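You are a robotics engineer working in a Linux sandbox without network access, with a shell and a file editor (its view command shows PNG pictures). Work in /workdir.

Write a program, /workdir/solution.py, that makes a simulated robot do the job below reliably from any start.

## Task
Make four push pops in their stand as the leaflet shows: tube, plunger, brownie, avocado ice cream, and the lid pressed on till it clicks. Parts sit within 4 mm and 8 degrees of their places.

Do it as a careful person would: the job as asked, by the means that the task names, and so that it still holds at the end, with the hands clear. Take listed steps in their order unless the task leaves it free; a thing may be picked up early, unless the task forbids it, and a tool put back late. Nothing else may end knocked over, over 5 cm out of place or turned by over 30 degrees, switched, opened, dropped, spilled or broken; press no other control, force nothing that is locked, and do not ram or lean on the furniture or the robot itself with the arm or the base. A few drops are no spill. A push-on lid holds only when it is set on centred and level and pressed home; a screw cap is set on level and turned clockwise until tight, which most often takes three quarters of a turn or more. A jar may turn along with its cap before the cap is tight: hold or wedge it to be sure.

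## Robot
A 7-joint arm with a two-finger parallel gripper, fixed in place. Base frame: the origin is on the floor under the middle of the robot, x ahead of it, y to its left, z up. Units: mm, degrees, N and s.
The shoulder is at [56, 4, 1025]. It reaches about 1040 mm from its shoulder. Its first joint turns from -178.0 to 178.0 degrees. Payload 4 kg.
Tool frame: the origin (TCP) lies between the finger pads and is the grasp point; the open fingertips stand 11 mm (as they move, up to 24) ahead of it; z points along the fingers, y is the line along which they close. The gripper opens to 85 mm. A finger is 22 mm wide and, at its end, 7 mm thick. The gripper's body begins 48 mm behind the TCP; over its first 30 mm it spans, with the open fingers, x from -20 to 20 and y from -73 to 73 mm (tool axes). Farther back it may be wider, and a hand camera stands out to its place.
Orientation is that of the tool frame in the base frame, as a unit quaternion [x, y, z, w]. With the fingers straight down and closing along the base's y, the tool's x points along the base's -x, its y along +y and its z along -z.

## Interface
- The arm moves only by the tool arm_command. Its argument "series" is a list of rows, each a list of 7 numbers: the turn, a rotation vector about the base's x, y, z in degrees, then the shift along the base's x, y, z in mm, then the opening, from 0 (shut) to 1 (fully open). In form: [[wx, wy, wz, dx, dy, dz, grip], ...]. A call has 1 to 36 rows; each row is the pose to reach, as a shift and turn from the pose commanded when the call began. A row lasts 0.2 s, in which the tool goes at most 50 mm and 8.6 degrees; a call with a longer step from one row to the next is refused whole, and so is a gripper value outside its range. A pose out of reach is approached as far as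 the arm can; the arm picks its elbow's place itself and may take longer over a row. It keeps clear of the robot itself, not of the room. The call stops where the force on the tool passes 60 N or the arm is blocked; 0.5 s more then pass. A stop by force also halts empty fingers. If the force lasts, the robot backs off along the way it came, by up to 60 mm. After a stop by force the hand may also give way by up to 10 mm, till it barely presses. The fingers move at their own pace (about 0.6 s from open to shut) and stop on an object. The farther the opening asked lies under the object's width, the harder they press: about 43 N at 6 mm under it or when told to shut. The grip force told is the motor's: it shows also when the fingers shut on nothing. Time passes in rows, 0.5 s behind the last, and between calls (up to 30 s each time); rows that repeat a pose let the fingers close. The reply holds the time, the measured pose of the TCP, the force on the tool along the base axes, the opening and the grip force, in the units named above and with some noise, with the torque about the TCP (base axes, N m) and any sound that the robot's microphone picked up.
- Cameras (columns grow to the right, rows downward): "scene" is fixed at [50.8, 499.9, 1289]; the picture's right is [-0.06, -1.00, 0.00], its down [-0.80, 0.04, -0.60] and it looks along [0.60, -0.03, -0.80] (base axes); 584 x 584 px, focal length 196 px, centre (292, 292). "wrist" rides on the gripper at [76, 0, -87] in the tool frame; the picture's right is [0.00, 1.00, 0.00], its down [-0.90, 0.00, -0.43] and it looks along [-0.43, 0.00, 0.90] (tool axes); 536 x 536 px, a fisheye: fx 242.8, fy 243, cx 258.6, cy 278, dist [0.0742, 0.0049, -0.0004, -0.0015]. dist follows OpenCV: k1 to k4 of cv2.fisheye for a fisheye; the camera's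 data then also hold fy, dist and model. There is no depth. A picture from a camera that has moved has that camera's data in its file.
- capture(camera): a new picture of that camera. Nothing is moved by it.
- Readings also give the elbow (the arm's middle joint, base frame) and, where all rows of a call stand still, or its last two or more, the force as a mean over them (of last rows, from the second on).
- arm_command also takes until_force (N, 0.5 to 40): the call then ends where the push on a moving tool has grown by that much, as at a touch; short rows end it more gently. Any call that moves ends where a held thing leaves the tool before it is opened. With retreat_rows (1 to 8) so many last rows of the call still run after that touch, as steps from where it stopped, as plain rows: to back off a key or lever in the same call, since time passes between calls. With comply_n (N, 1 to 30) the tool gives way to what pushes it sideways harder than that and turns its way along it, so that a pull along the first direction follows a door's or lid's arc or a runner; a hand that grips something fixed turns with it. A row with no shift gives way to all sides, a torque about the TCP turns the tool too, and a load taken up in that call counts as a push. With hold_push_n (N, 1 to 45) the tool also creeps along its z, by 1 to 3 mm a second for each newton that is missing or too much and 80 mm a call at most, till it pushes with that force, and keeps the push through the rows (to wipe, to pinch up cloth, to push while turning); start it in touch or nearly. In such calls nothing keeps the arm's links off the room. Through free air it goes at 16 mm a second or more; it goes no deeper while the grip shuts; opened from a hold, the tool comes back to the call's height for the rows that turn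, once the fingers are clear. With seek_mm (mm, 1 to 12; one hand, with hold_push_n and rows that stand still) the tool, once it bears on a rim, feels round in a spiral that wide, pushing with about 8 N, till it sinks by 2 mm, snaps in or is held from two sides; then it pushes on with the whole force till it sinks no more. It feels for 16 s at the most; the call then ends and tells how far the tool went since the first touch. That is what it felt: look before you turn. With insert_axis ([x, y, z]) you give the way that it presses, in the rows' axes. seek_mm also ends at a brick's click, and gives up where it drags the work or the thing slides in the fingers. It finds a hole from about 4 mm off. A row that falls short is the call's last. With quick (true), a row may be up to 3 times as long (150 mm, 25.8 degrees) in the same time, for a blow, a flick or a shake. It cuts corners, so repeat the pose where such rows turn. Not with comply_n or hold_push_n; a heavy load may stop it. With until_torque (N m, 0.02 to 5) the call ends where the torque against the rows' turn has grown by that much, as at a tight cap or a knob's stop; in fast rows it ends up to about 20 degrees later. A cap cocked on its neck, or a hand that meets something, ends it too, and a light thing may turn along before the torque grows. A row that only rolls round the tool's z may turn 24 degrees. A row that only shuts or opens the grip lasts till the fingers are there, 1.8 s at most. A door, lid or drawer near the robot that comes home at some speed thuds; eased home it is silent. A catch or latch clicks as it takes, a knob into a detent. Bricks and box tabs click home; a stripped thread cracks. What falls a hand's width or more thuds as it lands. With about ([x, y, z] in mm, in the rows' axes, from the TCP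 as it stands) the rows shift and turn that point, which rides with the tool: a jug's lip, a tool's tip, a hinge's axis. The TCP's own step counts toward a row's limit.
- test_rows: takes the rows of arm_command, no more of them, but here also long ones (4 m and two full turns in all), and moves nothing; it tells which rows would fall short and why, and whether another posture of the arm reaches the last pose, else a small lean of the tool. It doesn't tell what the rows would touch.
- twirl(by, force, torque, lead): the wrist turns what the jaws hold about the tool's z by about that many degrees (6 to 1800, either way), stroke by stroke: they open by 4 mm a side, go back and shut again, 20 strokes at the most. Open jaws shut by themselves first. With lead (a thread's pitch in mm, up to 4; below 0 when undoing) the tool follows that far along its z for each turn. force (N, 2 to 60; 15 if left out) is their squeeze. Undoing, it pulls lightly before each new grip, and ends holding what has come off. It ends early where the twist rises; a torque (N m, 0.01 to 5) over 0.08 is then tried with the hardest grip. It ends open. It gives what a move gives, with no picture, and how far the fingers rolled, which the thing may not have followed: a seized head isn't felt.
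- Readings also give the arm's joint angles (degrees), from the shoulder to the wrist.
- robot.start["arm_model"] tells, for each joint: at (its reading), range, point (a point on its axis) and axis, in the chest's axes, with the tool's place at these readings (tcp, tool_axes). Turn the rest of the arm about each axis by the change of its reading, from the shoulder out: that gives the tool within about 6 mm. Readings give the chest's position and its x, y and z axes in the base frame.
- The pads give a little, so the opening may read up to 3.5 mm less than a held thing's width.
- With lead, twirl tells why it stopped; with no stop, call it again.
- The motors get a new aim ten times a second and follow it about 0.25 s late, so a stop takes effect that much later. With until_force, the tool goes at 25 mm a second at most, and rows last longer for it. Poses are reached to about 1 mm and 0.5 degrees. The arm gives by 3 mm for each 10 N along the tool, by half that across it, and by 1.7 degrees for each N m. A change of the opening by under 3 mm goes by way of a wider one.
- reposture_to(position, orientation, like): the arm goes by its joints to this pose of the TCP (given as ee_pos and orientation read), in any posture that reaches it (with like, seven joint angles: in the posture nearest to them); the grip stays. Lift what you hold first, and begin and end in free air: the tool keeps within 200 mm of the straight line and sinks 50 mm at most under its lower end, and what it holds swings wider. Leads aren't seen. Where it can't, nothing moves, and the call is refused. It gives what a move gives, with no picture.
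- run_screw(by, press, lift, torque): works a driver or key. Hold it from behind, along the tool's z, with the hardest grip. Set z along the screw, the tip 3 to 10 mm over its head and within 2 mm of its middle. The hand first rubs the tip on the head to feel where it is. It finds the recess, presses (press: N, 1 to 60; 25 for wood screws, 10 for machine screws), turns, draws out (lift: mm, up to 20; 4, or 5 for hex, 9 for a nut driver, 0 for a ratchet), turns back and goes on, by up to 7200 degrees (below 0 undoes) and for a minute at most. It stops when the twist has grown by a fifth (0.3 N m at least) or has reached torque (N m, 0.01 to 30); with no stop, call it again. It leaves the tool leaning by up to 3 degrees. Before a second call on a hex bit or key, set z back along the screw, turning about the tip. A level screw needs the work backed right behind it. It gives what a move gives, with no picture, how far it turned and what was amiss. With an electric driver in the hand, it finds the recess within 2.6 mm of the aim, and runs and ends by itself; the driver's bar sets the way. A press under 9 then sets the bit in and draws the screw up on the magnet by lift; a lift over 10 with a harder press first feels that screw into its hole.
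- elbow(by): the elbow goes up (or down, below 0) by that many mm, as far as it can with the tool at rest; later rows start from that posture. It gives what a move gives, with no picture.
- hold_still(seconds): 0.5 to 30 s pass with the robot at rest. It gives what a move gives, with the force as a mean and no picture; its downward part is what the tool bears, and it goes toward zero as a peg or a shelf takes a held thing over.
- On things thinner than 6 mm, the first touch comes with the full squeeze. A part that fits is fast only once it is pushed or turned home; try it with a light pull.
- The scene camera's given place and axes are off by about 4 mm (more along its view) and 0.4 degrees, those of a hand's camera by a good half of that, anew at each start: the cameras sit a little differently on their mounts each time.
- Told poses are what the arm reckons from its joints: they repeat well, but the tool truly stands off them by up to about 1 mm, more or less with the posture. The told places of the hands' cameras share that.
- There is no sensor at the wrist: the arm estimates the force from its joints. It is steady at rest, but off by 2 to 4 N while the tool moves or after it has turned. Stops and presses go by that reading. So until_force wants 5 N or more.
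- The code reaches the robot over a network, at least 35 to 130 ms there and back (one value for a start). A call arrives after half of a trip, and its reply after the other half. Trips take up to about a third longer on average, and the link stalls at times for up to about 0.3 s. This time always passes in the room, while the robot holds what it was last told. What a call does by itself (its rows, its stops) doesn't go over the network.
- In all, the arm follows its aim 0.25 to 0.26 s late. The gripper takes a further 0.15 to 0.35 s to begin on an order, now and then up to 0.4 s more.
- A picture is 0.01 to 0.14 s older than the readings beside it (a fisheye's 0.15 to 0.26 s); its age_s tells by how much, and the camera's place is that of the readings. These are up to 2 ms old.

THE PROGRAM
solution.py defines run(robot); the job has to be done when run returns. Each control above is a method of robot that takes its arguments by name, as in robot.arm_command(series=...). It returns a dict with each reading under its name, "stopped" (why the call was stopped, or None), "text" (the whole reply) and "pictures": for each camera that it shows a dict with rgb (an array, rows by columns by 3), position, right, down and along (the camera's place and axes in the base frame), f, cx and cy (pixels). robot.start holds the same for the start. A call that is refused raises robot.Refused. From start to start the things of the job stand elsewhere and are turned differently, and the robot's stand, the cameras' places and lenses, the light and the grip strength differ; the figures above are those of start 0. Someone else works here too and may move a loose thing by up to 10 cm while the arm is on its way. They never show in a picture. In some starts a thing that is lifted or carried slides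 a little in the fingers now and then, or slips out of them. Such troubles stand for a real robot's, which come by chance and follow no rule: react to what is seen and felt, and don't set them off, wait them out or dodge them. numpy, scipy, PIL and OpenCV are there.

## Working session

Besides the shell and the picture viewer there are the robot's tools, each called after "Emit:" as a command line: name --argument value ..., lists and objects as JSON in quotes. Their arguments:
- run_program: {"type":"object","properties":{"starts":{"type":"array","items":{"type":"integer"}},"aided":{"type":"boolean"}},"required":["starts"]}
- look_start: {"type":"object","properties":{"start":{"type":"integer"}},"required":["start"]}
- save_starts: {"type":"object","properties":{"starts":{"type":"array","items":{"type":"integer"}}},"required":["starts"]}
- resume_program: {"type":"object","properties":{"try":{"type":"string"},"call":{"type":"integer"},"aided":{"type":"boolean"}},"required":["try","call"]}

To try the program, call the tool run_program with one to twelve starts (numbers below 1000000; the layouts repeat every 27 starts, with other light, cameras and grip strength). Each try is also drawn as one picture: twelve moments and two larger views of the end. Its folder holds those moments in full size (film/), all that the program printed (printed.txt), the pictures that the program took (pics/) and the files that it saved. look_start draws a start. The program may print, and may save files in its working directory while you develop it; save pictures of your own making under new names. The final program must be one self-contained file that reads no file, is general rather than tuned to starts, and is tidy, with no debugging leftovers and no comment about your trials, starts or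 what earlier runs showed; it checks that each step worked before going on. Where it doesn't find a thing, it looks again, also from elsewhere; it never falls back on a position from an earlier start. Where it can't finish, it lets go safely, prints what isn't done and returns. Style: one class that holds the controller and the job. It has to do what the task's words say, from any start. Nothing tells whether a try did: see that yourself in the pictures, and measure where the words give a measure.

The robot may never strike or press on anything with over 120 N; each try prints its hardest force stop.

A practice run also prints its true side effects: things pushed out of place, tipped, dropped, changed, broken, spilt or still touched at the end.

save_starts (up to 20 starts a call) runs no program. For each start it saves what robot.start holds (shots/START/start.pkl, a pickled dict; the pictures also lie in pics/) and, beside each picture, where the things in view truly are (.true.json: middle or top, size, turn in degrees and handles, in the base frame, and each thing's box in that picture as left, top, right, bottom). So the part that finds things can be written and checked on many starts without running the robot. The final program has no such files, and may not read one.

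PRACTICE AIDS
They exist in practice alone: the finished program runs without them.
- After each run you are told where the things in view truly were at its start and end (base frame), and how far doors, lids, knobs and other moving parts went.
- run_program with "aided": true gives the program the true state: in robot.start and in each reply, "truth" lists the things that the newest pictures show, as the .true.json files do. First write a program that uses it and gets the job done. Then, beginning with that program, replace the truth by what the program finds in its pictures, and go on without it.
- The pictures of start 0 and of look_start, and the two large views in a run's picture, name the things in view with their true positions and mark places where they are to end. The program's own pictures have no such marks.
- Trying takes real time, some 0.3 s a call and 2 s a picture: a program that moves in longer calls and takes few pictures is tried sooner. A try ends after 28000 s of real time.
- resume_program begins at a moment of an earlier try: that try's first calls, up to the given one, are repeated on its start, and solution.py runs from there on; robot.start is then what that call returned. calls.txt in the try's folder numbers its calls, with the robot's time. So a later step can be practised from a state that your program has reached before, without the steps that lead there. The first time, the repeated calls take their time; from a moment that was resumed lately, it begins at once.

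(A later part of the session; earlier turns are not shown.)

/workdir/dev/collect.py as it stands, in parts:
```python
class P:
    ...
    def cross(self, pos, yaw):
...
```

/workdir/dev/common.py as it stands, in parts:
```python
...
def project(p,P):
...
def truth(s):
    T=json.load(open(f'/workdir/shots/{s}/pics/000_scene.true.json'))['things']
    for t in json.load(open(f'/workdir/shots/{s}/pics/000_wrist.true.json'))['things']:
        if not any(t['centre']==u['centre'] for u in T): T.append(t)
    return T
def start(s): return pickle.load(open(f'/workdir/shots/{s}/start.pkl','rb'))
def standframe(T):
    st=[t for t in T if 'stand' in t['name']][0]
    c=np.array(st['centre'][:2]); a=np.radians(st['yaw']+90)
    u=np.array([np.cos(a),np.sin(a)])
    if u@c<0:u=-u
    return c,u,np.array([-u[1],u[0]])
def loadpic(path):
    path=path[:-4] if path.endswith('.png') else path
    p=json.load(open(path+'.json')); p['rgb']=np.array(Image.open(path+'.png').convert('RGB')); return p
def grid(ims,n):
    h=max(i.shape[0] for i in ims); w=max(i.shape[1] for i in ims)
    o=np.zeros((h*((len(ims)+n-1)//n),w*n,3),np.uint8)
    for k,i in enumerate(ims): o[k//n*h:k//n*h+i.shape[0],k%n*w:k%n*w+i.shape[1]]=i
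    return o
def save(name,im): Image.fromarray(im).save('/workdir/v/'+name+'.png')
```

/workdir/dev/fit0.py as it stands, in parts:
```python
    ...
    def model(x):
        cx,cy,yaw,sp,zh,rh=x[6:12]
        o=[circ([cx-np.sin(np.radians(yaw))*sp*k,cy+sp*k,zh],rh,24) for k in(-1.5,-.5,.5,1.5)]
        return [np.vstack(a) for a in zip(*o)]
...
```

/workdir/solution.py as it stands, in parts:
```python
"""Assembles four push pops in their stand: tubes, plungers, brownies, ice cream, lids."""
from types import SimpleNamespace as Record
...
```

View /workdir/v/a.png

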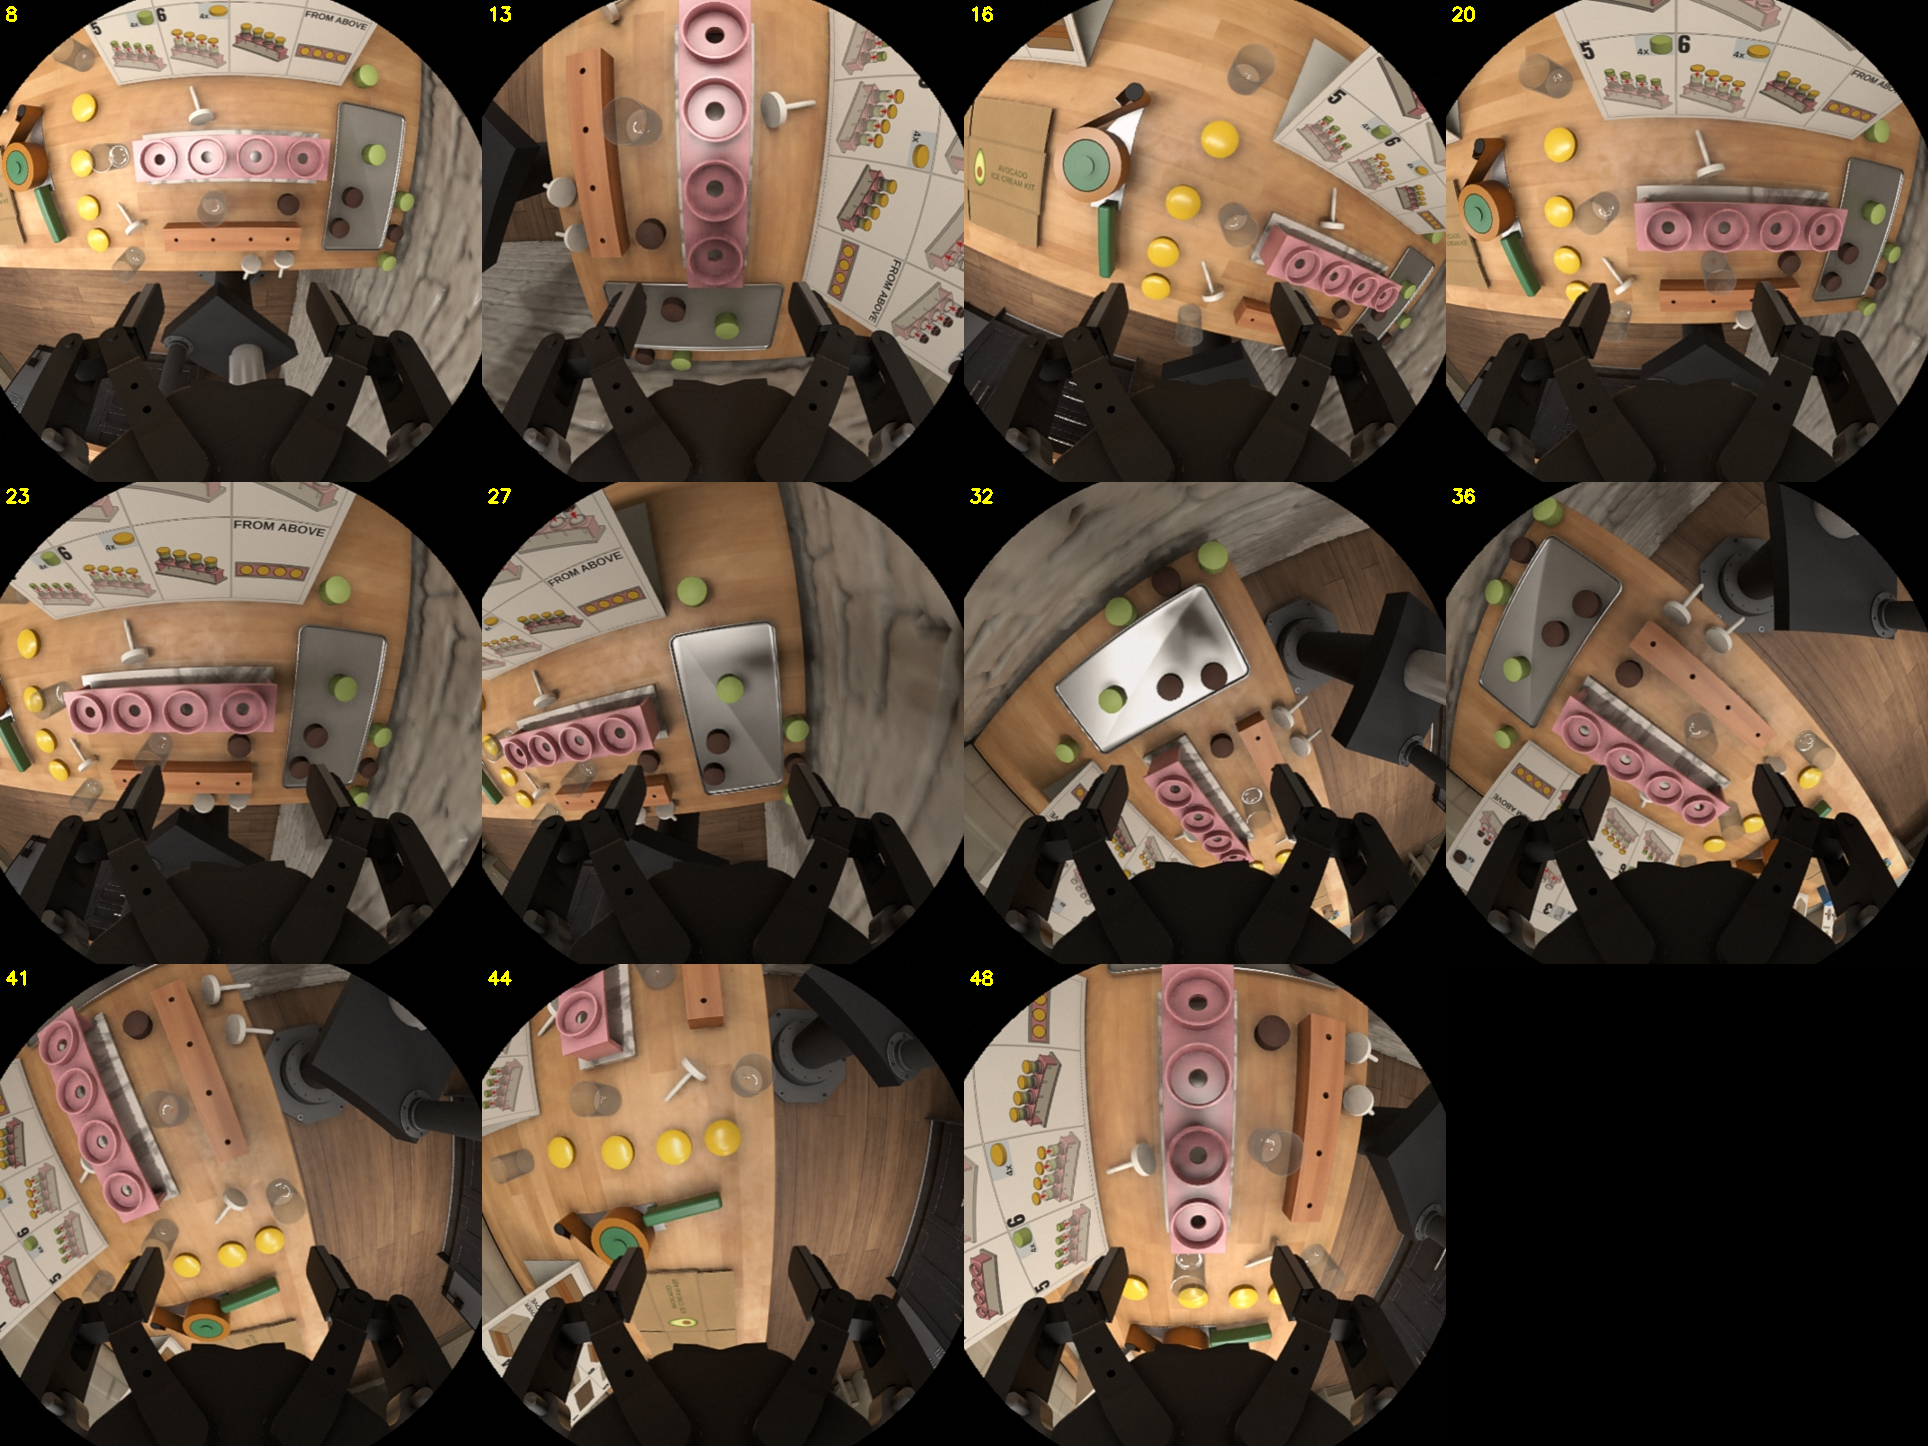

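```bash
cd /workdir/dev && cat > stats.py <<'E'
from common import *
import glob
def F(rgb):
    L=np.log(cv2.GaussianBlur(rgb.astype(np.float32),(0,0),1)+10)
    return np.dstack([L.mean(2),L[...,0]-L[...,2],L[...,1]-(L[...,0]+L[...,2])/2])
mos=[]
for s in (0,1,2,3,4,5,6,8,13,15,22,23):
    T=pickle.load(open(f'../runs/008_start{s}/truth.pkl','rb'))
    c,u,v=standframe(T); W=lambda a,b,z: np.r_[c+a*u+b*v,z]
    P=[loadpic(f) for f in sorted(glob.glob(f'../runs/008_start{s}/pics/*wrist.png'))[1:]]
    pts={'wood':[W(a,b,740) for a in(-90,100) for b in(-100,0,100,200)],'pink':[W(a,b,818) for a in(-25,25) for b in(-76,0,76)],'rack':[W(-156,b,780) for b in(-70,0,70)],'tray':[W(a,-280,744) for a in (-100,-50,0,50)]}
    for t in T:
        k=t['name'].split()[0] if 'tube' not in t['name'] else 'tube'
        if k in('brownie','avocado','tube'): pts.setdefault(k,[]).append(t['centre'])
    out={k:[] for k in pts}
    A,B=np.meshgrid(np.arange(400,-330,-2.),np.arange(600,-520,-2.),indexing='ij')
    G=np.dstack([c[0]+A*u[0]+B*v[0],c[1]+A*u[1]+B*v[1],A*0+748]); st=[]
    for p in P:
        f=F(p['rgb'])
        for k in pts:
            for x,y in project(p,pts[k]):
                if 5<y<300 and np.hypot(x-258,y-278)<250: out[k].append(f[int(y),int(x)])
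        m=project(p,G).astype(np.float32); im=cv2.remap(p['rgb'],m[...,0],m[...,1],1).astype(float)
        im[~((m[...,1]>3)&(m[...,1]<310)&(np.hypot(m[...,0]-258,m[...,1]-278)<255))]=np.nan; st.append(im)
    print(s,' '.join(k+' '+','.join('%.2f'%x for x in np.median(o,0)) for k,o in out.items()))
    import warnings; warnings.simplefilter('ignore')
    im=np.nan_to_num(np.nanmedian(st,0)).astype(np.uint8); cv2.putText(im,str(s),(5,20),0,.7,(255,255,0),2); mos.append(im)
save('a',grid(mos,3))
E
python stats.py
```

```text
0 wood 4.98,0.56,0.02 pink 5.12,0.34,-0.18 rack 4.94,0.66,-0.02 tray 4.65,0.18,0.01 tube 5.00,0.33,0.01 brownie 4.16,0.46,-0.07 avocado 4.88,0.45,0.28
1 wood 5.04,0.60,0.00 pink 5.24,0.37,-0.18 rack 5.00,0.71,-0.04 tray 4.79,0.19,-0.00 tube 5.16,0.40,-0.00 brownie 4.25,0.50,-0.08 avocado 5.01,0.49,0.26
2 wood 4.84,0.55,0.02 pink 5.06,0.33,-0.17 rack 4.81,0.66,-0.01 tray 4.62,0.17,0.02 tube 4.95,0.37,0.02 brownie 4.06,0.44,-0.06 avocado 4.91,0.42,0.27
3 wood 4.94,0.57,0.01 pink 5.10,0.34,-0.18 rack 4.94,0.66,-0.02 tray 4.57,0.18,0.01 tube 5.03,0.37,0.00 brownie 4.12,0.46,-0.08 avocado 4.80,0.44,0.26
4 wood 5.09,0.55,0.00 pink 5.26,0.33,-0.19 rack 5.03,0.66,-0.04 tray 4.80,0.15,-0.01 tube 5.20,0.30,-0.01 brownie 4.32,0.46,-0.09 avocado 5.06,0.43,0.25
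5 wood 4.93,0.58,0.01 pink 5.09,0.35,-0.19 rack 4.86,0.59,-0.02 tray 4.66,0.19,0.00 tube 4.99,0.38,0.01 brownie 4.15,0.45,-0.08 avocado 4.94,0.46,0.28
6 wood 4.68,0.67,0.04 pink 4.85,0.45,-0.17 rack 4.60,0.67,0.04 tray 4.33,0.44,0.03 tube 4.70,0.45,0.03 brownie 3.89,0.56,-0.05 avocado 4.71,0.56,0.31
8 wood 4.91,0.61,0.05 pink 5.08,0.38,-0.14 rack 4.92,0.73,0.01 tray 4.68,0.23,0.03 tube 4.98,0.43,0.03 brownie 4.13,0.52,-0.04 avocado 4.89,0.50,0.29
13 wood 5.04,0.57,0.02 pink 5.23,0.36,-0.16 rack 5.04,0.69,-0.02 tray 4.83,0.20,0.01 tube 5.11,0.40,0.01 brownie 4.33,0.49,-0.07 avocado 5.07,0.46,0.27
15 wood 4.79,0.67,0.00 pink 4.97,0.45,-0.19 rack 4.71,0.80,-0.04 tray 4.64,0.27,0.00 tube 4.95,0.46,-0.00 brownie 4.00,0.57,-0.07 avocado 4.82,0.54,0.27
22 wood 5.16,0.58,0.03 pink 5.33,0.33,-0.14 rack 5.12,0.69,-0.00 tray 4.90,0.19,0.02 tube 5.19,0.39,0.02 brownie 4.34,0.49,-0.06 avocado 5.24,0.44,0.27
23 wood 4.84,0.54,0.01 pink 5.12,0.33,-0.17 rack 4.91,0.54,0.01 tray 4.65,0.16,0.01 tube 5.04,0.36,0.01 brownie 4.14,0.44,-0.07 avocado 4.89,0.46,0.29
```

View /workdir/v/a.png

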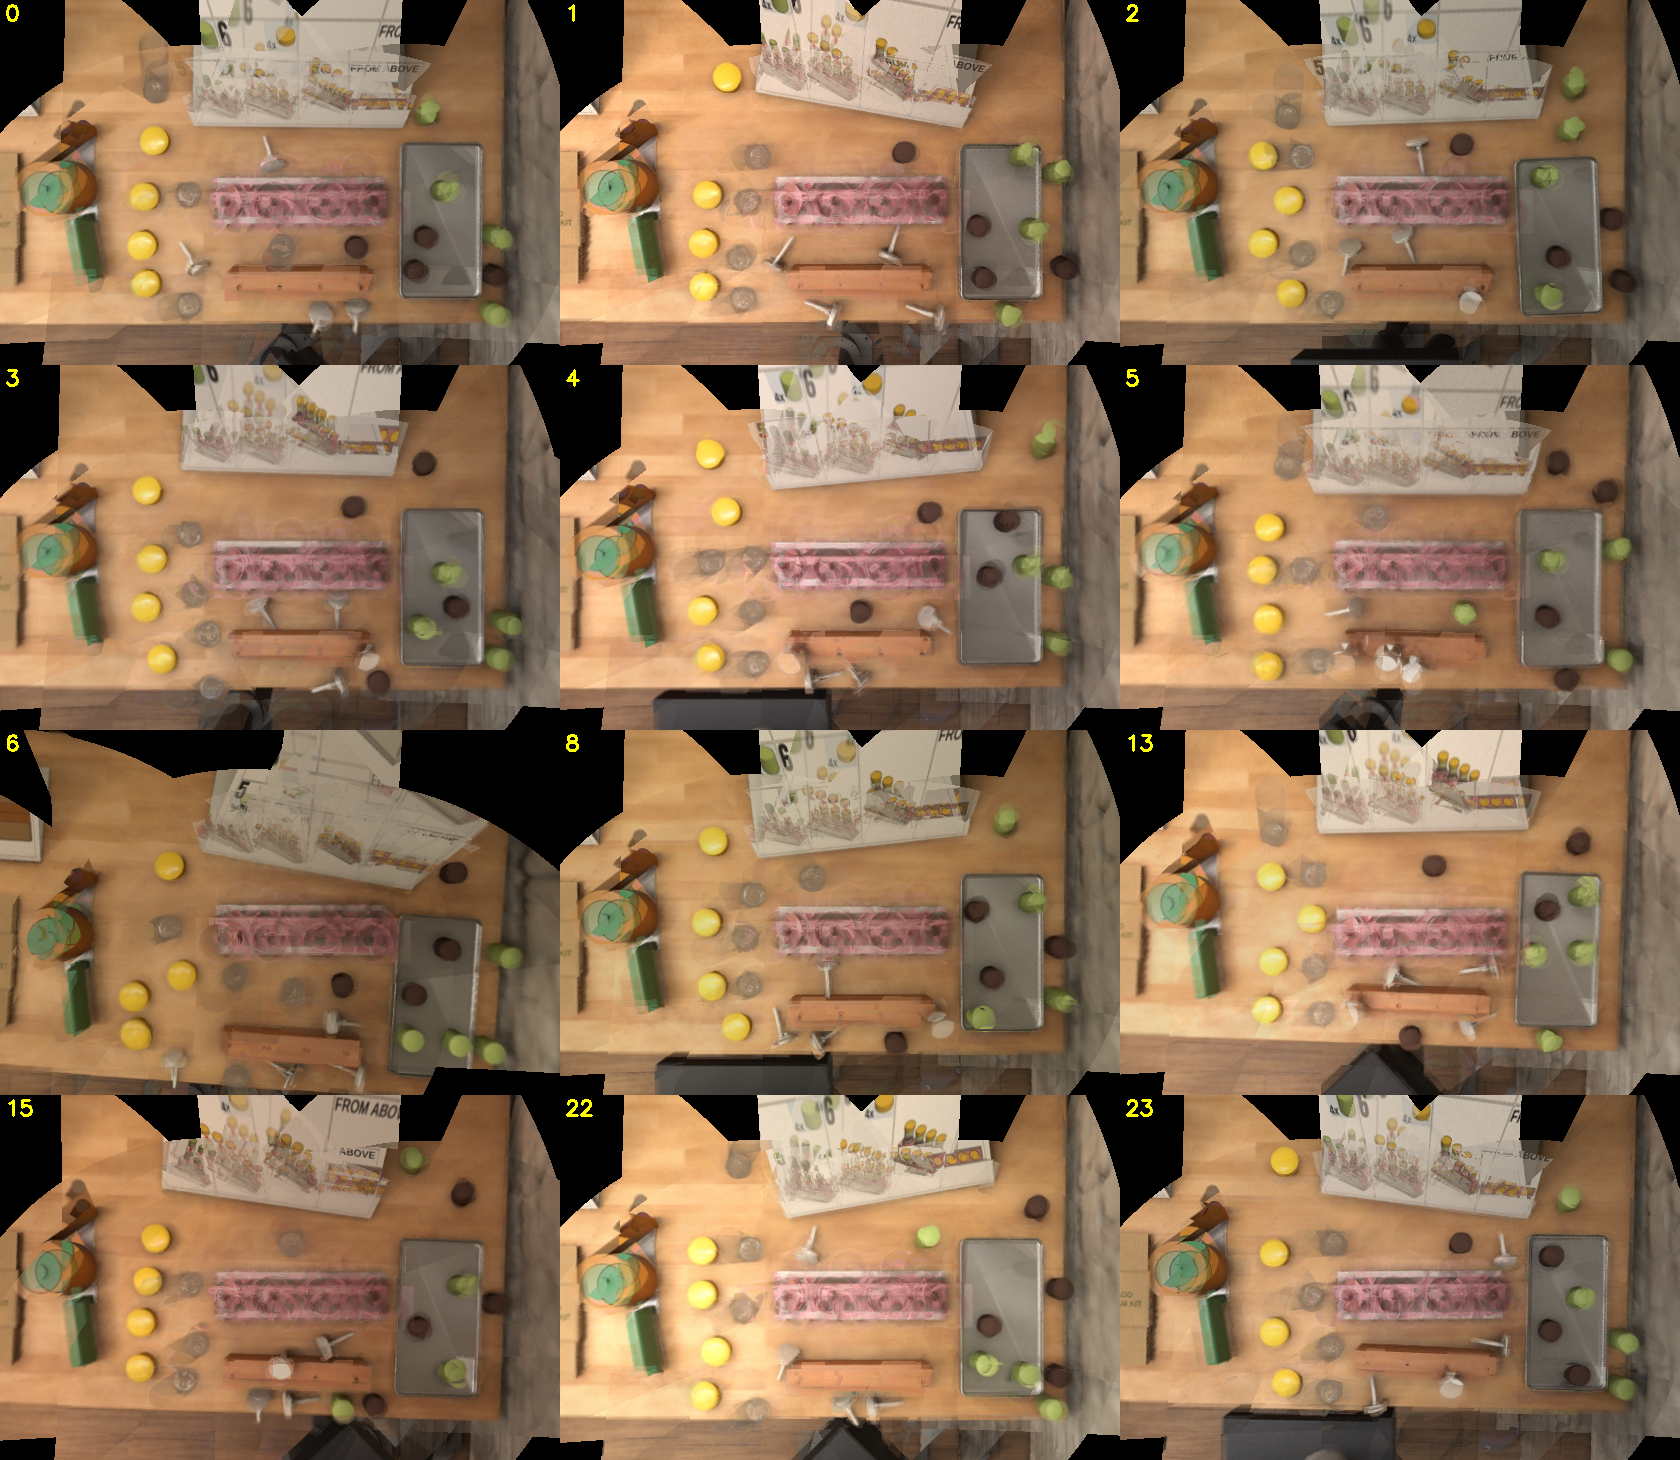

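```bash
cd /workdir && cat > src/00_head.py <<'E'
"""Assembles four push pops in their stand: tubes, plungers, brownies, ice cream, lids.

Lengths are in mm and angles in degrees. A part is a centre and an axis; a tool pose is
a position and a matrix whose columns are the tool's axes.
"""
from types import SimpleNamespace as Record

import cv2
import numpy as np
from scipy.spatial.transform import Rotation

UP = np.array([0.0, 0.0, 1.0])

# Heights of the table and of what stands on it.
TABLE, TRAY_FLOOR, RACK_TOP, SOCKET_FLOOR, SOCKET_RIM, TUBE_RIM = 740, 744, 780, 818, 832, 892
SOCKETS = np.array([-114.0, -38.0, 38.0, 114.0])

# Each part is made of cylinders (from, to, radius) along its axis; the first is gripped.
SHAPES = {
    "tube": [(-37.0, 37.0, 25.0)],
    "plunger": [(-4.0, 4.0, 21.5), (-68.0, -4.0, 3.0)],
    "brownie": [(-11.0, 11.0, 21.0)],
    "ice cream": [(-15.0, 15.0, 21.0)],
    "lid": [(-6.0, 6.0, 28.5)],
}


def unit(v):
    return v / (np.linalg.norm(v, axis=-1, keepdims=True) + 1e-12)


def heading(degrees):
    """The level unit vector at this angle from the base's x."""
    a = np.radians(degrees)
    return np.stack([np.cos(a), np.sin(a), np.zeros_like(a)], -1)


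def bearing(v):
    return np.degrees(np.arctan2(v[..., 1], v[..., 0]))


def wrap(degrees):
    return (degrees + 180.0) % 360.0 - 180.0


def angle(a, b):
    return np.degrees(np.arccos(np.clip(np.sum(a * b, -1), -1, 1)))


def ramp(value, zero, one):
    return np.clip((value - zero) / (one - zero), 0, 1)


def turn(vector):
    """The matrix of a rotation vector."""
    return Rotation.from_rotvec(vector, degrees=True).as_matrix()


def turn_between(start, end):
    return Rotation.from_matrix(end @ start.T).as_rotvec(degrees=True)


def swing(a, b):
    """The rotation vector of the shortest turn from direction a to b."""
    return unit(np.cross(a, b)) * angle(a, b)[..., None]


def across(axis):
    """Two directions at right angles to an axis and to each other."""
    first = unit(np.cross(axis, [0.48, 0.36, -0.8]))
    return first, np.cross(axis, first)


def fingers_down(yaw):
    """Tool axes with the fingers straight down and the camera toward this bearing."""
    x = heading(yaw)
    return np.stack([x, heading(yaw - 90.0), 0 * x - UP], -1)


def tool_yaw(axes):
    """The bearing of the camera once the tool is swung upright."""
    return bearing((turn(swing(axes[..., 2], -UP)) @ axes)[..., 0])


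def fingertip(opening):
    """How far the fingertips stand ahead of the TCP."""
    return np.interp(opening, [0, 25, 43, 60, 72, 85], [24.3, 23.8, 22.0, 19.0, 15.7, 11.0])


def finger_sections(opening):
    """Cuts through one finger from its tip to the palm: half x, inner y, outer y, z."""
    tip, half = fingertip(opening), opening / 2
    knuckle = 57 + 0.19 * opening
    return np.array([[11, half, half + 7.5, tip], [11, half, half + 14, tip - 6],
                     [13.5, half, half + 31, tip - 42], [20, half - 3, half + 32, tip - 46],
                     [20, half - 15, knuckle, -60], [20, 0, knuckle - 6, -98]])


def block(centre, axes, half):
    return Record(centre=np.array(centre, float), axes=axes, half=np.array(half, float))


def rods(part):
    """A part as solids for distance()."""
    return [Record(centre=part.centre + part.axis * (low + high) / 2, axis=part.axis,
                   half=np.array([radius, (high - low) / 2]))
            for low, high, radius in SHAPES[part.kind]]


def distance(points, solids):
    """Signed distance from each point to the nearest of these blocks and rods."""
    nearest = np.full(points.shape[:-1], 999.0)
    for solid in solids:
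        offset = points - solid.centre
        if len(solid.half) == 3:
            beyond = np.abs(offset @ solid.axes) - solid.half
        else:
            along = offset @ solid.axis
            out = np.sqrt(np.maximum(np.sum(offset * offset, -1) - along * along, 0))
            beyond = np.stack([out, np.abs(along)], -1) - solid.half
        outside = np.linalg.norm(np.maximum(beyond, 0), axis=-1)
        nearest = np.minimum(nearest, outside + np.minimum(beyond.max(-1), 0))
    return nearest


E
cat > src/10_optics.py <<'E'
def lens_radius(view, theta):
    square = theta * theta
    k = view.dist
    return theta * (1 + square * (k[0] + square * (k[1] + square * (k[2] + square * k[3]))))


def project(view, points):
    local = ((points - view.eye) @ view.axes.T).astype(np.float32)
    if view.dist is None:
        scale = 1 / np.maximum(local[..., 2], 1.0)
    else:
        out = np.hypot(local[..., 0], local[..., 1]) + 1e-6
        scale = lens_radius(view, np.minimum(np.arctan2(out, local[..., 2]), 1.6)) / out
    return local[..., :2] * scale[..., None] * view.focal + view.middle


def rays(view, pixels):
    """The directions in which these pixels of a fisheye view look."""
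    flat = (pixels - view.middle) / view.focal
    thetas = np.linspace(0, 1.6, 200)
    theta = np.interp(np.linalg.norm(flat, axis=-1), lens_radius(view, thetas), thetas)[..., None]
    return np.concatenate([unit(flat) * np.sin(theta), np.cos(theta)], -1) @ view.axes


def sample(image, pixels):
    flat = pixels.reshape(-1, 2).astype(np.float32)
    padded = np.pad(flat, ((0, -len(flat) % 256), (0, 0))).reshape(-1, 256, 2)
    values = cv2.remap(image, padded, None, cv2.INTER_LINEAR)
    return values.reshape(-1, *image.shape[2:])[:len(flat)].reshape(pixels.shape[:-1] + image.shape[2:])


def in_sight(view, points, pixels):
    return np.linalg.norm(points - view.eye, axis=-1) < sample(view.depth, pixels)


def blur(image, sigma):
    return cv2.GaussianBlur(image, (0, 0), sigma)


def tones(rgb):
    """Lightness, warmth (red over blue) and greenness, as logarithms."""
    red, green, blue = cv2.split(np.log(blur(np.asarray(rgb, np.float32), 0.7) + 10))
    return cv2.merge([(red + green + blue) / 3, red - blue, green - (red + blue) / 2])


def edge_field(tone):
    """Edge strength, from 0 to 1, times the cosine and sine of twice the edge's normal."""
    dx = cv2.Scharr(tone, -1, 1, 0, scale=1 / 32)
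    dy = cv2.Scharr(tone, -1, 0, 1, scale=1 / 32)
    field = blur(cv2.merge([(dx * dx - dy * dy).sum(2), 2 * (dx * dy).sum(2)]), 0.6)
    size = np.linalg.norm(field, axis=2)
    return field / (size + 0.35 * blur(size, 2.5) + 0.012 ** 2)[..., None]


def likeness(view, what):
    """How much each pixel has the colour of this thing, judged against the table's wood."""
    if what not in view.likeness:
        light, warm, green = cv2.split(view.tone - view.wood)
        plain = ramp(np.abs(green), 0.11, 0.06)
        view.likeness[what] = {
            "wood": lambda: plain * ramp(np.abs(warm), 0.25, 0.15) * ramp(light, -0.9, -0.5),
            "rack": lambda: ramp(0.4 * warm - green, 0.02, 0.07) * ramp(warm, -0.08, 0.0),
            "stand": lambda: ramp(green, -0.06, -0.13) * ramp(warm, 0.0, -0.1),
            "grey": lambda: plain * ramp(warm, -0.18, -0.3),
            "tube": lambda: ramp(warm, -0.04, -0.12) * ramp(green, -0.16, -0.1) * ramp(light, -1.3, -0.7),
            "plunger": lambda: plain * ramp(warm, -0.18, -0.33) * ramp(light, -0.9, -0.5),
            "brownie": lambda: ramp(light, -0.25, -0.5) * ramp(green, -0.025, -0.055) * ramp(green, -0.19, -0.14),
            "ice cream": lambda: ramp(green, 0.1, 0.18) * ramp(np.abs(warm + 0.08), 0.36, 0.26),
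            "lid": lambda: ramp(green, 0.08, 0.16) * ramp(warm, 0.1, 0.25),
        }[what]().astype(np.float32)
    return view.likeness[what]


def circle(centre, axis, radius, count):
    """Points and tangents round circles; centres and axes may come in stacks."""
    first, second = (v[..., None, :] for v in across(axis))
    a = np.arange(count)[:, None] * (2 * np.pi / count)
    return (centre[..., None, :] + radius * (first * np.cos(a) + second * np.sin(a)),
            second * np.cos(a) - first * np.sin(a))


def outline(kind, centre, axis, eye, count):
    """Points, tangents and visibility of the edges of a part, for a stack of its poses."""
    height = np.sum((eye - centre) * axis, -1, keepdims=True)
    sideways = eye - centre - height * axis
    away = np.linalg.norm(sideways, axis=-1, keepdims=True) + 1e-6
    toward = sideways / away
    pieces = []
    for low, high, radius in SHAPES[kind]:
        if radius > 10:
            for level, faces_eye in ((low, height < low), (high, height > high)):
                middle = centre + level * axis
                points, tangents = circle(middle, axis, radius, count)
                front = np.sum((points - middle[:, None]) * sideways[:, None], -1) > radius ** 2
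                pieces.append((points, tangents, front | faces_eye | (kind == "tube")))
        steps = max(1, round((high - low) * count / 160))
        levels = low + (high - low) * (np.arange(steps)[:, None] + 0.5) / steps
        cosine = np.minimum(radius / away, 1)
        for side in (-1, 1):
            out = cosine * toward + side * np.sqrt(1 - cosine ** 2) * np.cross(axis, toward)
            points = (centre + radius * out)[:, None] + levels * axis[:, None]
            seen = np.repeat(cosine < 0.9, steps, 1)
            if radius < 10:
                share = (high - levels.T) / np.maximum(height - levels.T, 1e-6)
                seen &= (height < high) | (share * away > SHAPES[kind][0][2] + 2)
            pieces.append((points, np.broadcast_to(axis[:, None], points.shape), seen))
    return [np.concatenate(column, 1) for column in zip(*pieces)]


def filling(kind, centre, axis):
    """Points spread through the inside of a part, for a stack of its poses."""
    points = []
    for low, high, radius in SHAPES[kind]:
        if radius > 10:
            points += [circle(centre + level * axis, axis, radius - 5, 6)[0] for level in (low + 4, high - 4)]
            points.append(centre[:, None])
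        else:
            points.append(centre[:, None] + np.linspace(low + 3, high - 8, 8)[:, None] * axis[:, None])
    return np.concatenate(points, 1)


def trace(view, points, tangents):
    """Where edge points lie in a picture, and their normals there."""
    pixels = project(view, points)
    along = unit(project(view, points + 0.5 * tangents) - pixels)
    return pixels, along[..., ::-1] * np.float32([1, -1])


def edge_support(view, pixels, normals):
    field = sample(view.edges, pixels)
    x, y = normals[..., 0], normals[..., 1]
    return field[..., 0] * (x * x - y * y) + field[..., 1] * 2 * x * y


def resemblance(views, kind, centre, axis):
    """How well the edges and the colour in these views bear out each pose of a part."""
    sums = np.zeros((4, len(centre)))
    inside = filling(kind, centre, axis)
    for view in views:
        points, tangents, seen = outline(kind, centre, axis, view.eye, 20)
        pixels, normals = trace(view, points, tangents)
        seen = seen & in_sight(view, points, pixels)
        sums[:2] += (edge_support(view, pixels, normals) * seen).sum(1), seen.sum(1) + 2
        pixels = project(view, inside)
        seen = in_sight(view, inside, pixels)
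        sums[2:] += (sample(likeness(view, kind), pixels) * seen).sum(1), seen.sum(1) + 0.5
    return sums[0] / sums[1], sums[2] / sums[3]


def nearest_edges(view, pixels, normals, reach):
    """How far along each normal the likeliest edge lies, and how clear it is."""
    steps = np.arange(-reach - 1, reach + 1.1, 0.5, dtype=np.float32)
    line = pixels[:, None] + steps[:, None] * normals[:, None]
    along = normals[:, None, ::-1] * np.float32([1, -1])
    profile = sum(sample(view.tone, line + shift * along) for shift in (-1.2, 0, 1.2)) / 3
    slope = np.linalg.norm(profile[:, 2:] - profile[:, :-2], axis=-1)
    before, here, after = slope[:, :-2], slope[:, 1:-1], slope[:, 2:]
    clarity = here ** 2 / (here ** 2 + 0.025 ** 2) * ((here >= before) & (here > after))
    best = np.arange(len(pixels)), np.argmax(clarity * np.sqrt(here) * np.exp(-(steps[2:-2] / reach) ** 2), 1)
    bend = np.minimum(before - 2 * here + after, -1e-9)
    return (steps[2:-2] + np.clip(0.25 * (before - after) / bend, -0.5, 0.5))[best], clarity[best]


def fit_edges(model, spread, reaches=(4, 3, 2, 2, 1.5)):
    """The parameters that lay a model on the pictures' edges, held near zero by their spread.

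    model(parameters) gives, for each picture, its view, points, tangents and visibility.
    """
    spread = np.array(spread, float)
    x = np.zeros(len(spread))
    for reach in reaches:
        nudged = [model(x + 0.05 * step) for step in np.eye(len(x))]
        slopes, gaps, weights = [], [], []
        for index, (view, points, tangents, seen) in enumerate(model(x)):
            pixels, normals = trace(view, points, tangents)
            gap, clarity = nearest_edges(view, pixels, normals, reach)
            slopes.append(np.stack([np.sum((project(*other[index][:2]) - pixels) * normals, -1) / 0.05
                                    for other in nudged], 1))
            gaps.append(gap)
            weights.append(clarity * (seen & in_sight(view, points, pixels)))
        slopes, gaps, weights = (np.concatenate(v).astype(float) for v in (slopes, gaps, weights))
        step = np.zeros(len(x))
        for width in reach * np.array([1, 0.5, 0.3, 0.3]):
            weighted = slopes.T * (weights / (1 + ((gaps - slopes @ step) / width) ** 2))
            step = np.linalg.solve(weighted @ slopes + np.diag(spread ** -2), weighted @ gaps - x / spread ** 2)
        x += step
    return x


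def mosaic(views, images, points):
    """The mean of these images over the views that see each point."""
    total = count = 0.0
    for view, image in zip(views, images):
        pixels = project(view, points)
        weight = in_sight(view, points, pixels) * (300 / np.linalg.norm(points - view.eye, axis=-1)) ** 2
        total, count = total + weight * sample(image, pixels), count + weight
    return np.float32(total / (count + 0.01))


def border(half_x, half_y):
    """Points round a rectangle, about 8 mm apart."""
    xs, ys = (np.linspace(-half, half, int(half / 4) + 2) for half in (half_x, half_y))
    return np.array([(x, side * half_y, 0) for x in xs for side in (-1, 1)]
                    + [(side * half_x, y, 0) for y in ys for side in (-1, 1)])


def best_placing(grid, layers, yaws):
    """Slide and turn patterns over maps laid on a level grid; give score, place and yaw.

    Each layer is a map and the points of the pattern at which it is averaged.
    """
    rows, columns = grid[1, 0] - grid[0, 0], grid[0, 1] - grid[0, 0]
    to_cells = np.stack([rows, columns], 1) / (rows @ rows)
    best = (-np.inf, None, None)
    for yaw in yaws:
        score = 0
        for image, pattern in layers:
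            cells = np.round(pattern @ turn(yaw * UP).T @ to_cells).astype(int)
            size = np.abs(cells).max()
            kernel = np.zeros((2 * size + 1,) * 2, np.float32)
            np.add.at(kernel, tuple((cells + size).T), 1 / len(cells))
            score = score + cv2.filter2D(image, -1, kernel, borderType=cv2.BORDER_CONSTANT)
        cell = np.unravel_index(np.argmax(score), score.shape)
        if score[cell] > best[0]:
            best = (score[cell], grid[cell].copy(), yaw)
    return best


def level_grid(origin, yaw, ahead, left, step):
    """Points on the floor plane, over these ranges ahead of and left of an origin."""
    return (origin * [1, 1, 0] + np.arange(*ahead, step)[:, None, None] * heading(yaw)
            + np.arange(*left, step)[None, :, None] * heading(yaw + 90.0))


E
```

```text
(no output)
```

```bash
cd /workdir && cat > src/30_class.py <<'E'
class PushPopMaker:
    """The controller and the job."""

    def __init__(self, robot):
        self.robot = robot
        self.random = np.random.default_rng(0)
        self.read(robot.start)
        self.aim = (self.position, self.axes)
        self.opening = 85.0
        self.shoulder = np.array(robot.start["chest position"], float)
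        self.shoulder[:2] += robot.start["arm_model"]["point"][0][:2]
        camera = robot.start["pictures"]["wrist"]
        self.camera_place = (camera["position"] - self.position) @ self.axes
        self.camera_axes = np.array([camera[name] for name in ("right", "down", "along")]) @ self.axes
        self.mount_error = np.zeros(6)
        self.wood = np.float32([4.9, 0.58, 0.02])
        self.stand = None
        self.fixtures = {}
        self.loose = []
        self.seated = [[] for _ in SOCKETS]

    def read(self, reply):
        self.reply = reply
        self.position = np.array(reply["ee_pos"], float)
        self.axes = Rotation.from_quat(reply["orientation"]).as_matrix()
        self.joints = np.array(reply["joint angles"], float)
        self.width = reply["width"]

E
cat > src/40_see.py <<'E'
    # Pictures

    def look(self, camera="wrist"):
        return self.view_of(self.robot.capture(camera=camera)["pictures"][camera])

    def view_of(self, picture):
        tone = tones(picture["rgb"])
        view = Record(told_eye=np.array(picture["position"], float),
                      told_axes=np.array([picture[name] for name in ("right", "down", "along")], float),
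                      focal=np.float32([picture["f"], picture.get("fy", picture["f"])]),
                      middle=np.float32([picture["cx"], picture["cy"]]),
                      dist=picture["dist"] if picture.get("model") == "fisheye" else None,
                      tone=tone, edges=edge_field(tone), likeness={}, width=self.width)
        self.situate(view)
        if self.stand is None:
            colours = tone[view.depth > 0]
        else:
            points = level_grid(self.stand.centre, self.stand.yaw, (-220, 150), (-400, 400), 10) + TABLE * UP
            pixels = project(view, points)
            colours = sample(tone, pixels)[in_sight(view, points, pixels)]
        colours = colours[np.all(np.abs(colours - self.wood) < [0.8, 0.2, 0.1], 1)]
        view.wood = np.median(colours, 0) if len(colours) > 50 else self.wood
        return view

    def situate(self, view):
        """Give a view its corrected place, and how far each of its pixels can see."""
        error = self.mount_error * (view.dist is not None)
        view.eye = view.told_eye + error[:3] @ view.told_axes
        view.axes = turn(error[3:]) @ view.told_axes
        height, width = view.tone.shape[:2]
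        view.depth = np.full((height, width), 3000, np.float32)
        if view.dist is None:
            return
        pixels = np.dstack(np.meshgrid(np.arange(width), np.arange(height)))
        directions = rays(view, pixels[::2, ::2] + 0.5)
        for solid in (s for name in ("stand", "rack", "leaflet") for s in self.fixtures.get(name, [])):
            local = directions @ solid.axes + 1e-9
            middle, extent = (solid.centre - view.eye) @ solid.axes / local, solid.half / np.abs(local)
            near, far = (middle - extent).max(-1), (middle + extent).min(-1)
            depth = np.float32(np.where((near < far) & (near > 0), near + 6, 3000))
            view.depth = np.minimum(view.depth, cv2.resize(depth, (width, height), interpolation=cv2.INTER_NEAREST))
        sections = finger_sections(view.width)
        for side in (-1, 1):
            corners = np.array([[(s * x, side * y, z) for s in (-1, 0, 1) for y in (inner, outer)]
                                for x, inner, outer, z in sections])
            shown = project(view, (corners - self.camera_place) @ self.camera_axes.T @ view.told_axes + view.told_eye)
            for pair in zip(shown, shown[1:]):
                cv2.fillConvexPoly(view.depth, cv2.convexHull(np.int32(np.vstack(pair))), 0)
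        view.depth[(np.linalg.norm(pixels - view.middle, axis=-1) > 288) | (pixels[..., 1] > 412)] = 0
        view.depth = cv2.erode(view.depth, np.ones((5, 5)), borderType=cv2.BORDER_CONSTANT, borderValue=0)

    # The room

    def spot(self, ahead, left, height):
        """A point given from the stand's middle; ahead is away from the robot."""
        return self.stand.centre + turn(self.stand.yaw * UP) @ [ahead, left, height]

    def set_stand(self, centre, yaw):
        if heading(yaw) @ (centre - self.shoulder) < 0:
            yaw += 180
        self.stand = Record(centre=centre * [1, 1, 0], yaw=wrap(yaw))
        self.fixtures["stand"] = [block(self.spot(0, 0, TABLE), turn(yaw * UP), half)
                                  for half in ([36, 160, SOCKET_FLOOR - TABLE], [48, 165, 14])]

    def sight_stand(self, views):
        """Place the stand roughly by its colour."""
        grid = level_grid(self.shoulder, 0.0, (-300, 1000), (-900, 900), 10)
        pink = np.max([mosaic([view], [likeness(view, "stand")], grid + 805 * UP) for view in views], 0)
        score, centre, yaw = best_placing(grid, [(pink, border(18, 150)), (-pink, border(75, 200))], range(-90, 90, 3))
        if score > 0.2:
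            self.set_stand(centre, yaw)
        return score > 0.2

    def find_stand(self, views):
        """Place the stand by the rims of its sockets."""
        grid = level_grid(self.stand.centre, self.stand.yaw, (-200, 200), (-300, 300), 2)
        pink = mosaic(views, [likeness(view, "stand") for view in views], grid + SOCKET_FLOOR * UP)
        lines = mosaic(views, [np.linalg.norm(view.edges, axis=2) for view in views], grid + SOCKET_RIM * UP)
        rims = circle(SOCKETS[:, None] * [0, 1, 0], UP, 28.7, 40)[0].reshape(-1, 3)
        score, centre, yaw = best_placing(grid, [(pink, border(31, 154)), (-pink, border(46, 170)), (2 * lines, rims)],
                                          self.stand.yaw + np.arange(-24, 24, 0.75))
        if score > 1.2:
            self.set_stand(centre, yaw)
        return score

    def calibrate(self, views):
        """Fit the stand's place and the camera's place on its mount together."""
        def model(x):
            middles = self.stand.centre + [x[6], x[7], 0] + SOCKETS[:, None] * heading(self.stand.yaw + 90 + x[8])
            circles = [circle(middles + height * UP, np.tile(UP, (4, 1)), radius, 24)
                       for height, radius in ((SOCKET_FLOOR, 8.9), (SOCKET_RIM, 27.4), (SOCKET_RIM, 30))]
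            points, tangents = (np.concatenate(column).reshape(-1, 3) for column in zip(*circles))
            return [(Record(**{**vars(view), "eye": view.told_eye + x[:3] @ view.told_axes,
                               "axes": turn(x[3:6]) @ view.told_axes}), points, tangents, True) for view in views]

        x = fit_edges(model, [5, 5, 5, 0.6, 0.6, 0.6, 20, 20, 5], (4, 3, 3, 2, 2, 1.5, 1.5))
        self.mount_error = x[:6]
        self.set_stand(self.stand.centre + [x[6], x[7], 0], self.stand.yaw + x[8])
        for view in views:
            self.situate(view)

E
cat > build.sh <<'E'
#!/bin/bash
cd /workdir; cat src/*.py > dev/sol.py
if [ -n "$1" ]; then cat dev/sol.py "$@" > solution.py; fi
E
chmod +x build.sh; ./build.sh
cat > dev/off.py <<'E'
import common as C, glob, pickle, time, sys
from common import grid, save, loadpic, standframe
from sol import *
import sol
np.set_printoptions(precision=2,suppress=True,linewidth=160)
SURV=(0,1,2,3,4,5,6,8,13,15,22,23)
def maker(s): return PushPopMaker(Record(start=C.start(s)))
def pics(s): return [loadpic(f) for f in sorted(glob.glob(f'/workdir/runs/008_start{s}/pics/*wrist.png'))[1:]]
def truth(s): return pickle.load(open(f'/workdir/runs/008_start{s}/truth.pkl','rb'))
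def rgb(view):
    l,w,g=cv2.split(view.tone); G=l+2*g/3; m=l-g/3
    return np.clip(np.exp(np.dstack([m+w/2,G,m-w/2]))-10,0,255).astype(np.uint8)
E
cat > dev/t1.py <<'E'
from off import *
for s in range(32):
    m=maker(s); st=m.robot.start
    t=time.time(); V=[m.view_of(p) for p in st['pictures'].values()]
    ok=m.sight_stand(V); c,u,v=standframe(C.truth(s))
    print(s,ok,(m.stand.centre[:2]-c).round(),round(float(wrap(m.stand.yaw-bearing(u)))),end=' | ')
print()
ims=[]
for s in SURV:
    m=maker(s); m.sight_stand([m.view_of(p) for p in m.robot.start['pictures'].values()])
    t=time.time(); V=[m.view_of(p) for p in pics(s)]; c,u,v=standframe(C.truth(s)); t1=time.time()
    sc=m.find_stand(V[:1]); e=(m.stand.centre[:2]-c,wrap(m.stand.yaw-bearing(u)).round(1)); t2=time.time()
    for v in V: m.situate(v)
    m.calibrate(V)
    print(s,round(sc,2),*e,m.stand.centre[:2]-c,wrap(m.stand.yaw-bearing(u)).round(2),m.mount_error,np.diff([t,t1,t2,time.time()]))
    if len(ims)<2:
        im=rgb(V[1]); im[V[1].depth<1]+=np.uint8([60,0,0]); ims.append(cv2.resize(im,None,fx=1.5,fy=1.5))
save('a',grid(ims,2))
E
cd dev && python t1.py
```

```text
0 True [ 16. -14.] 6 | 1 True [-4. -6.] 0 | 2 True [15. -0.] 0 | 3 True [15. -0.] 0 | 4 True [ 5. -0.] 0 | 5 True [0. 2.] 0 | 6 True [ 16. -11.] -1 | 7 True [-8. -2.] 3 | 8 True [  5. -10.] 0 | 9 True [11.  2.] 0 | 10 True [-5.  0.] 0 | 11 True [6. 7.] -3 | 12 True [-1. -3.] 2 | 13 True [-2. -9.] 1 | 14 True [ 7. 15.] 0 | 15 True [ 1. -5.] -2 | 16 True [ 6. -4.] -3 | 17 True [-9. -2.] 0 | 18 True [-5. -9.] 1 | 19 True [ 5. -0.] 0 | 20 True [-5.  0.] 0 | 21 True [1. 2.] 0 | 22 True [ 2. 12.] -3 | 23 True [-10.   4.] -1 | 24 True [-8. 12.] 3 | 25 True [-7. -2.] 1 | 26 True [-0.  2.] -3 | 27 True [6. 6.] 3 | 28 True [-4. -6.] -3 | 29 True [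 -5. -10.] 0 | 30 True [-5. 20.] 3 | 31 True [ -5. -10.] -6 | 
0 2.12 [-1.2  -0.15] 0.0 [-1.29  0.56] 0.09 [-1.43 -0.34 -2.22  0.14 -0.19 -0.12] [0.7  0.59 0.65]
1 2.0 [ 0.24 -1.76] 0.0 [ 0.54 -0.31] -0.06 [ 0.99 -1.49 -4.09  0.63  0.07 -0.21] [0.67 0.6  0.65]
2 2.3 [ 1.  -2.1] -0.8 [ 0.38 -1.16] -0.03 [ 0.3  -1.2  -1.24  0.51  0.   -0.05] [0.59 0.61 0.66]
3 2.03 [ 3.  -2.1] -0.8 [-0.19 -0.41] -0.03 [-0.49  0.68  0.94  0.29 -0.08  0.02] [0.62 0.67 0.71]
4 1.94 [1.  3.9] 0.0 [0.53 1.03] -0.01 [ 1.23 -2.39 -0.13  0.36 -0.27 -0.14] [0.62 0.65 0.68]
5 2.39 [1.61 3.51] 0.0 [-0.17  0.33] 0.09 [ 0.24  0.28 -2.65  0.58 -0.52  0.31] [0.62 0.68 0.71]
6 2.45 [5.35 1.19] -0.2 [-0.47 -0.19] -0.43 [-1.19  0.59  2.27  0.49  0.12  0.06] [0.62 0.64 0.72]
8 2.1 [ 0.9 -2.1] 0.0 [-0.2  -0.75] -0.01 [-0.24 -1.6  -1.13  0.54 -0.01 -0.08] [0.64 0.67 0.72]
13 1.78 [-2.1  -3.45] 0.2 [-0.97 -1.36] 0.13 [-1.09 -2.99 -7.83  0.58 -0.1   0.01] [0.67 0.7  0.75]
15 2.39 [ 2.31 -0.76] 0.2 [0.5  0.47] -0.24 [ 0.91 -0.25  1.18 -0.11  0.29  0.04] [0.66 0.66 0.7 ]
22 1.93 [2.89 2.24] 0.0 [-0.44  0.22] -0.04 [-0.27  1.93  0.26  0.25  0.01 -0.09] [0.63 0.65 0.72]
23 1.98 [ 2.  -1.9] 0.5 [0.74 0.64] 0.47 [-1.54  1.53 -6.66  0.47 -0.16  0.06] [0.64 0.65 0.7 ]
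```

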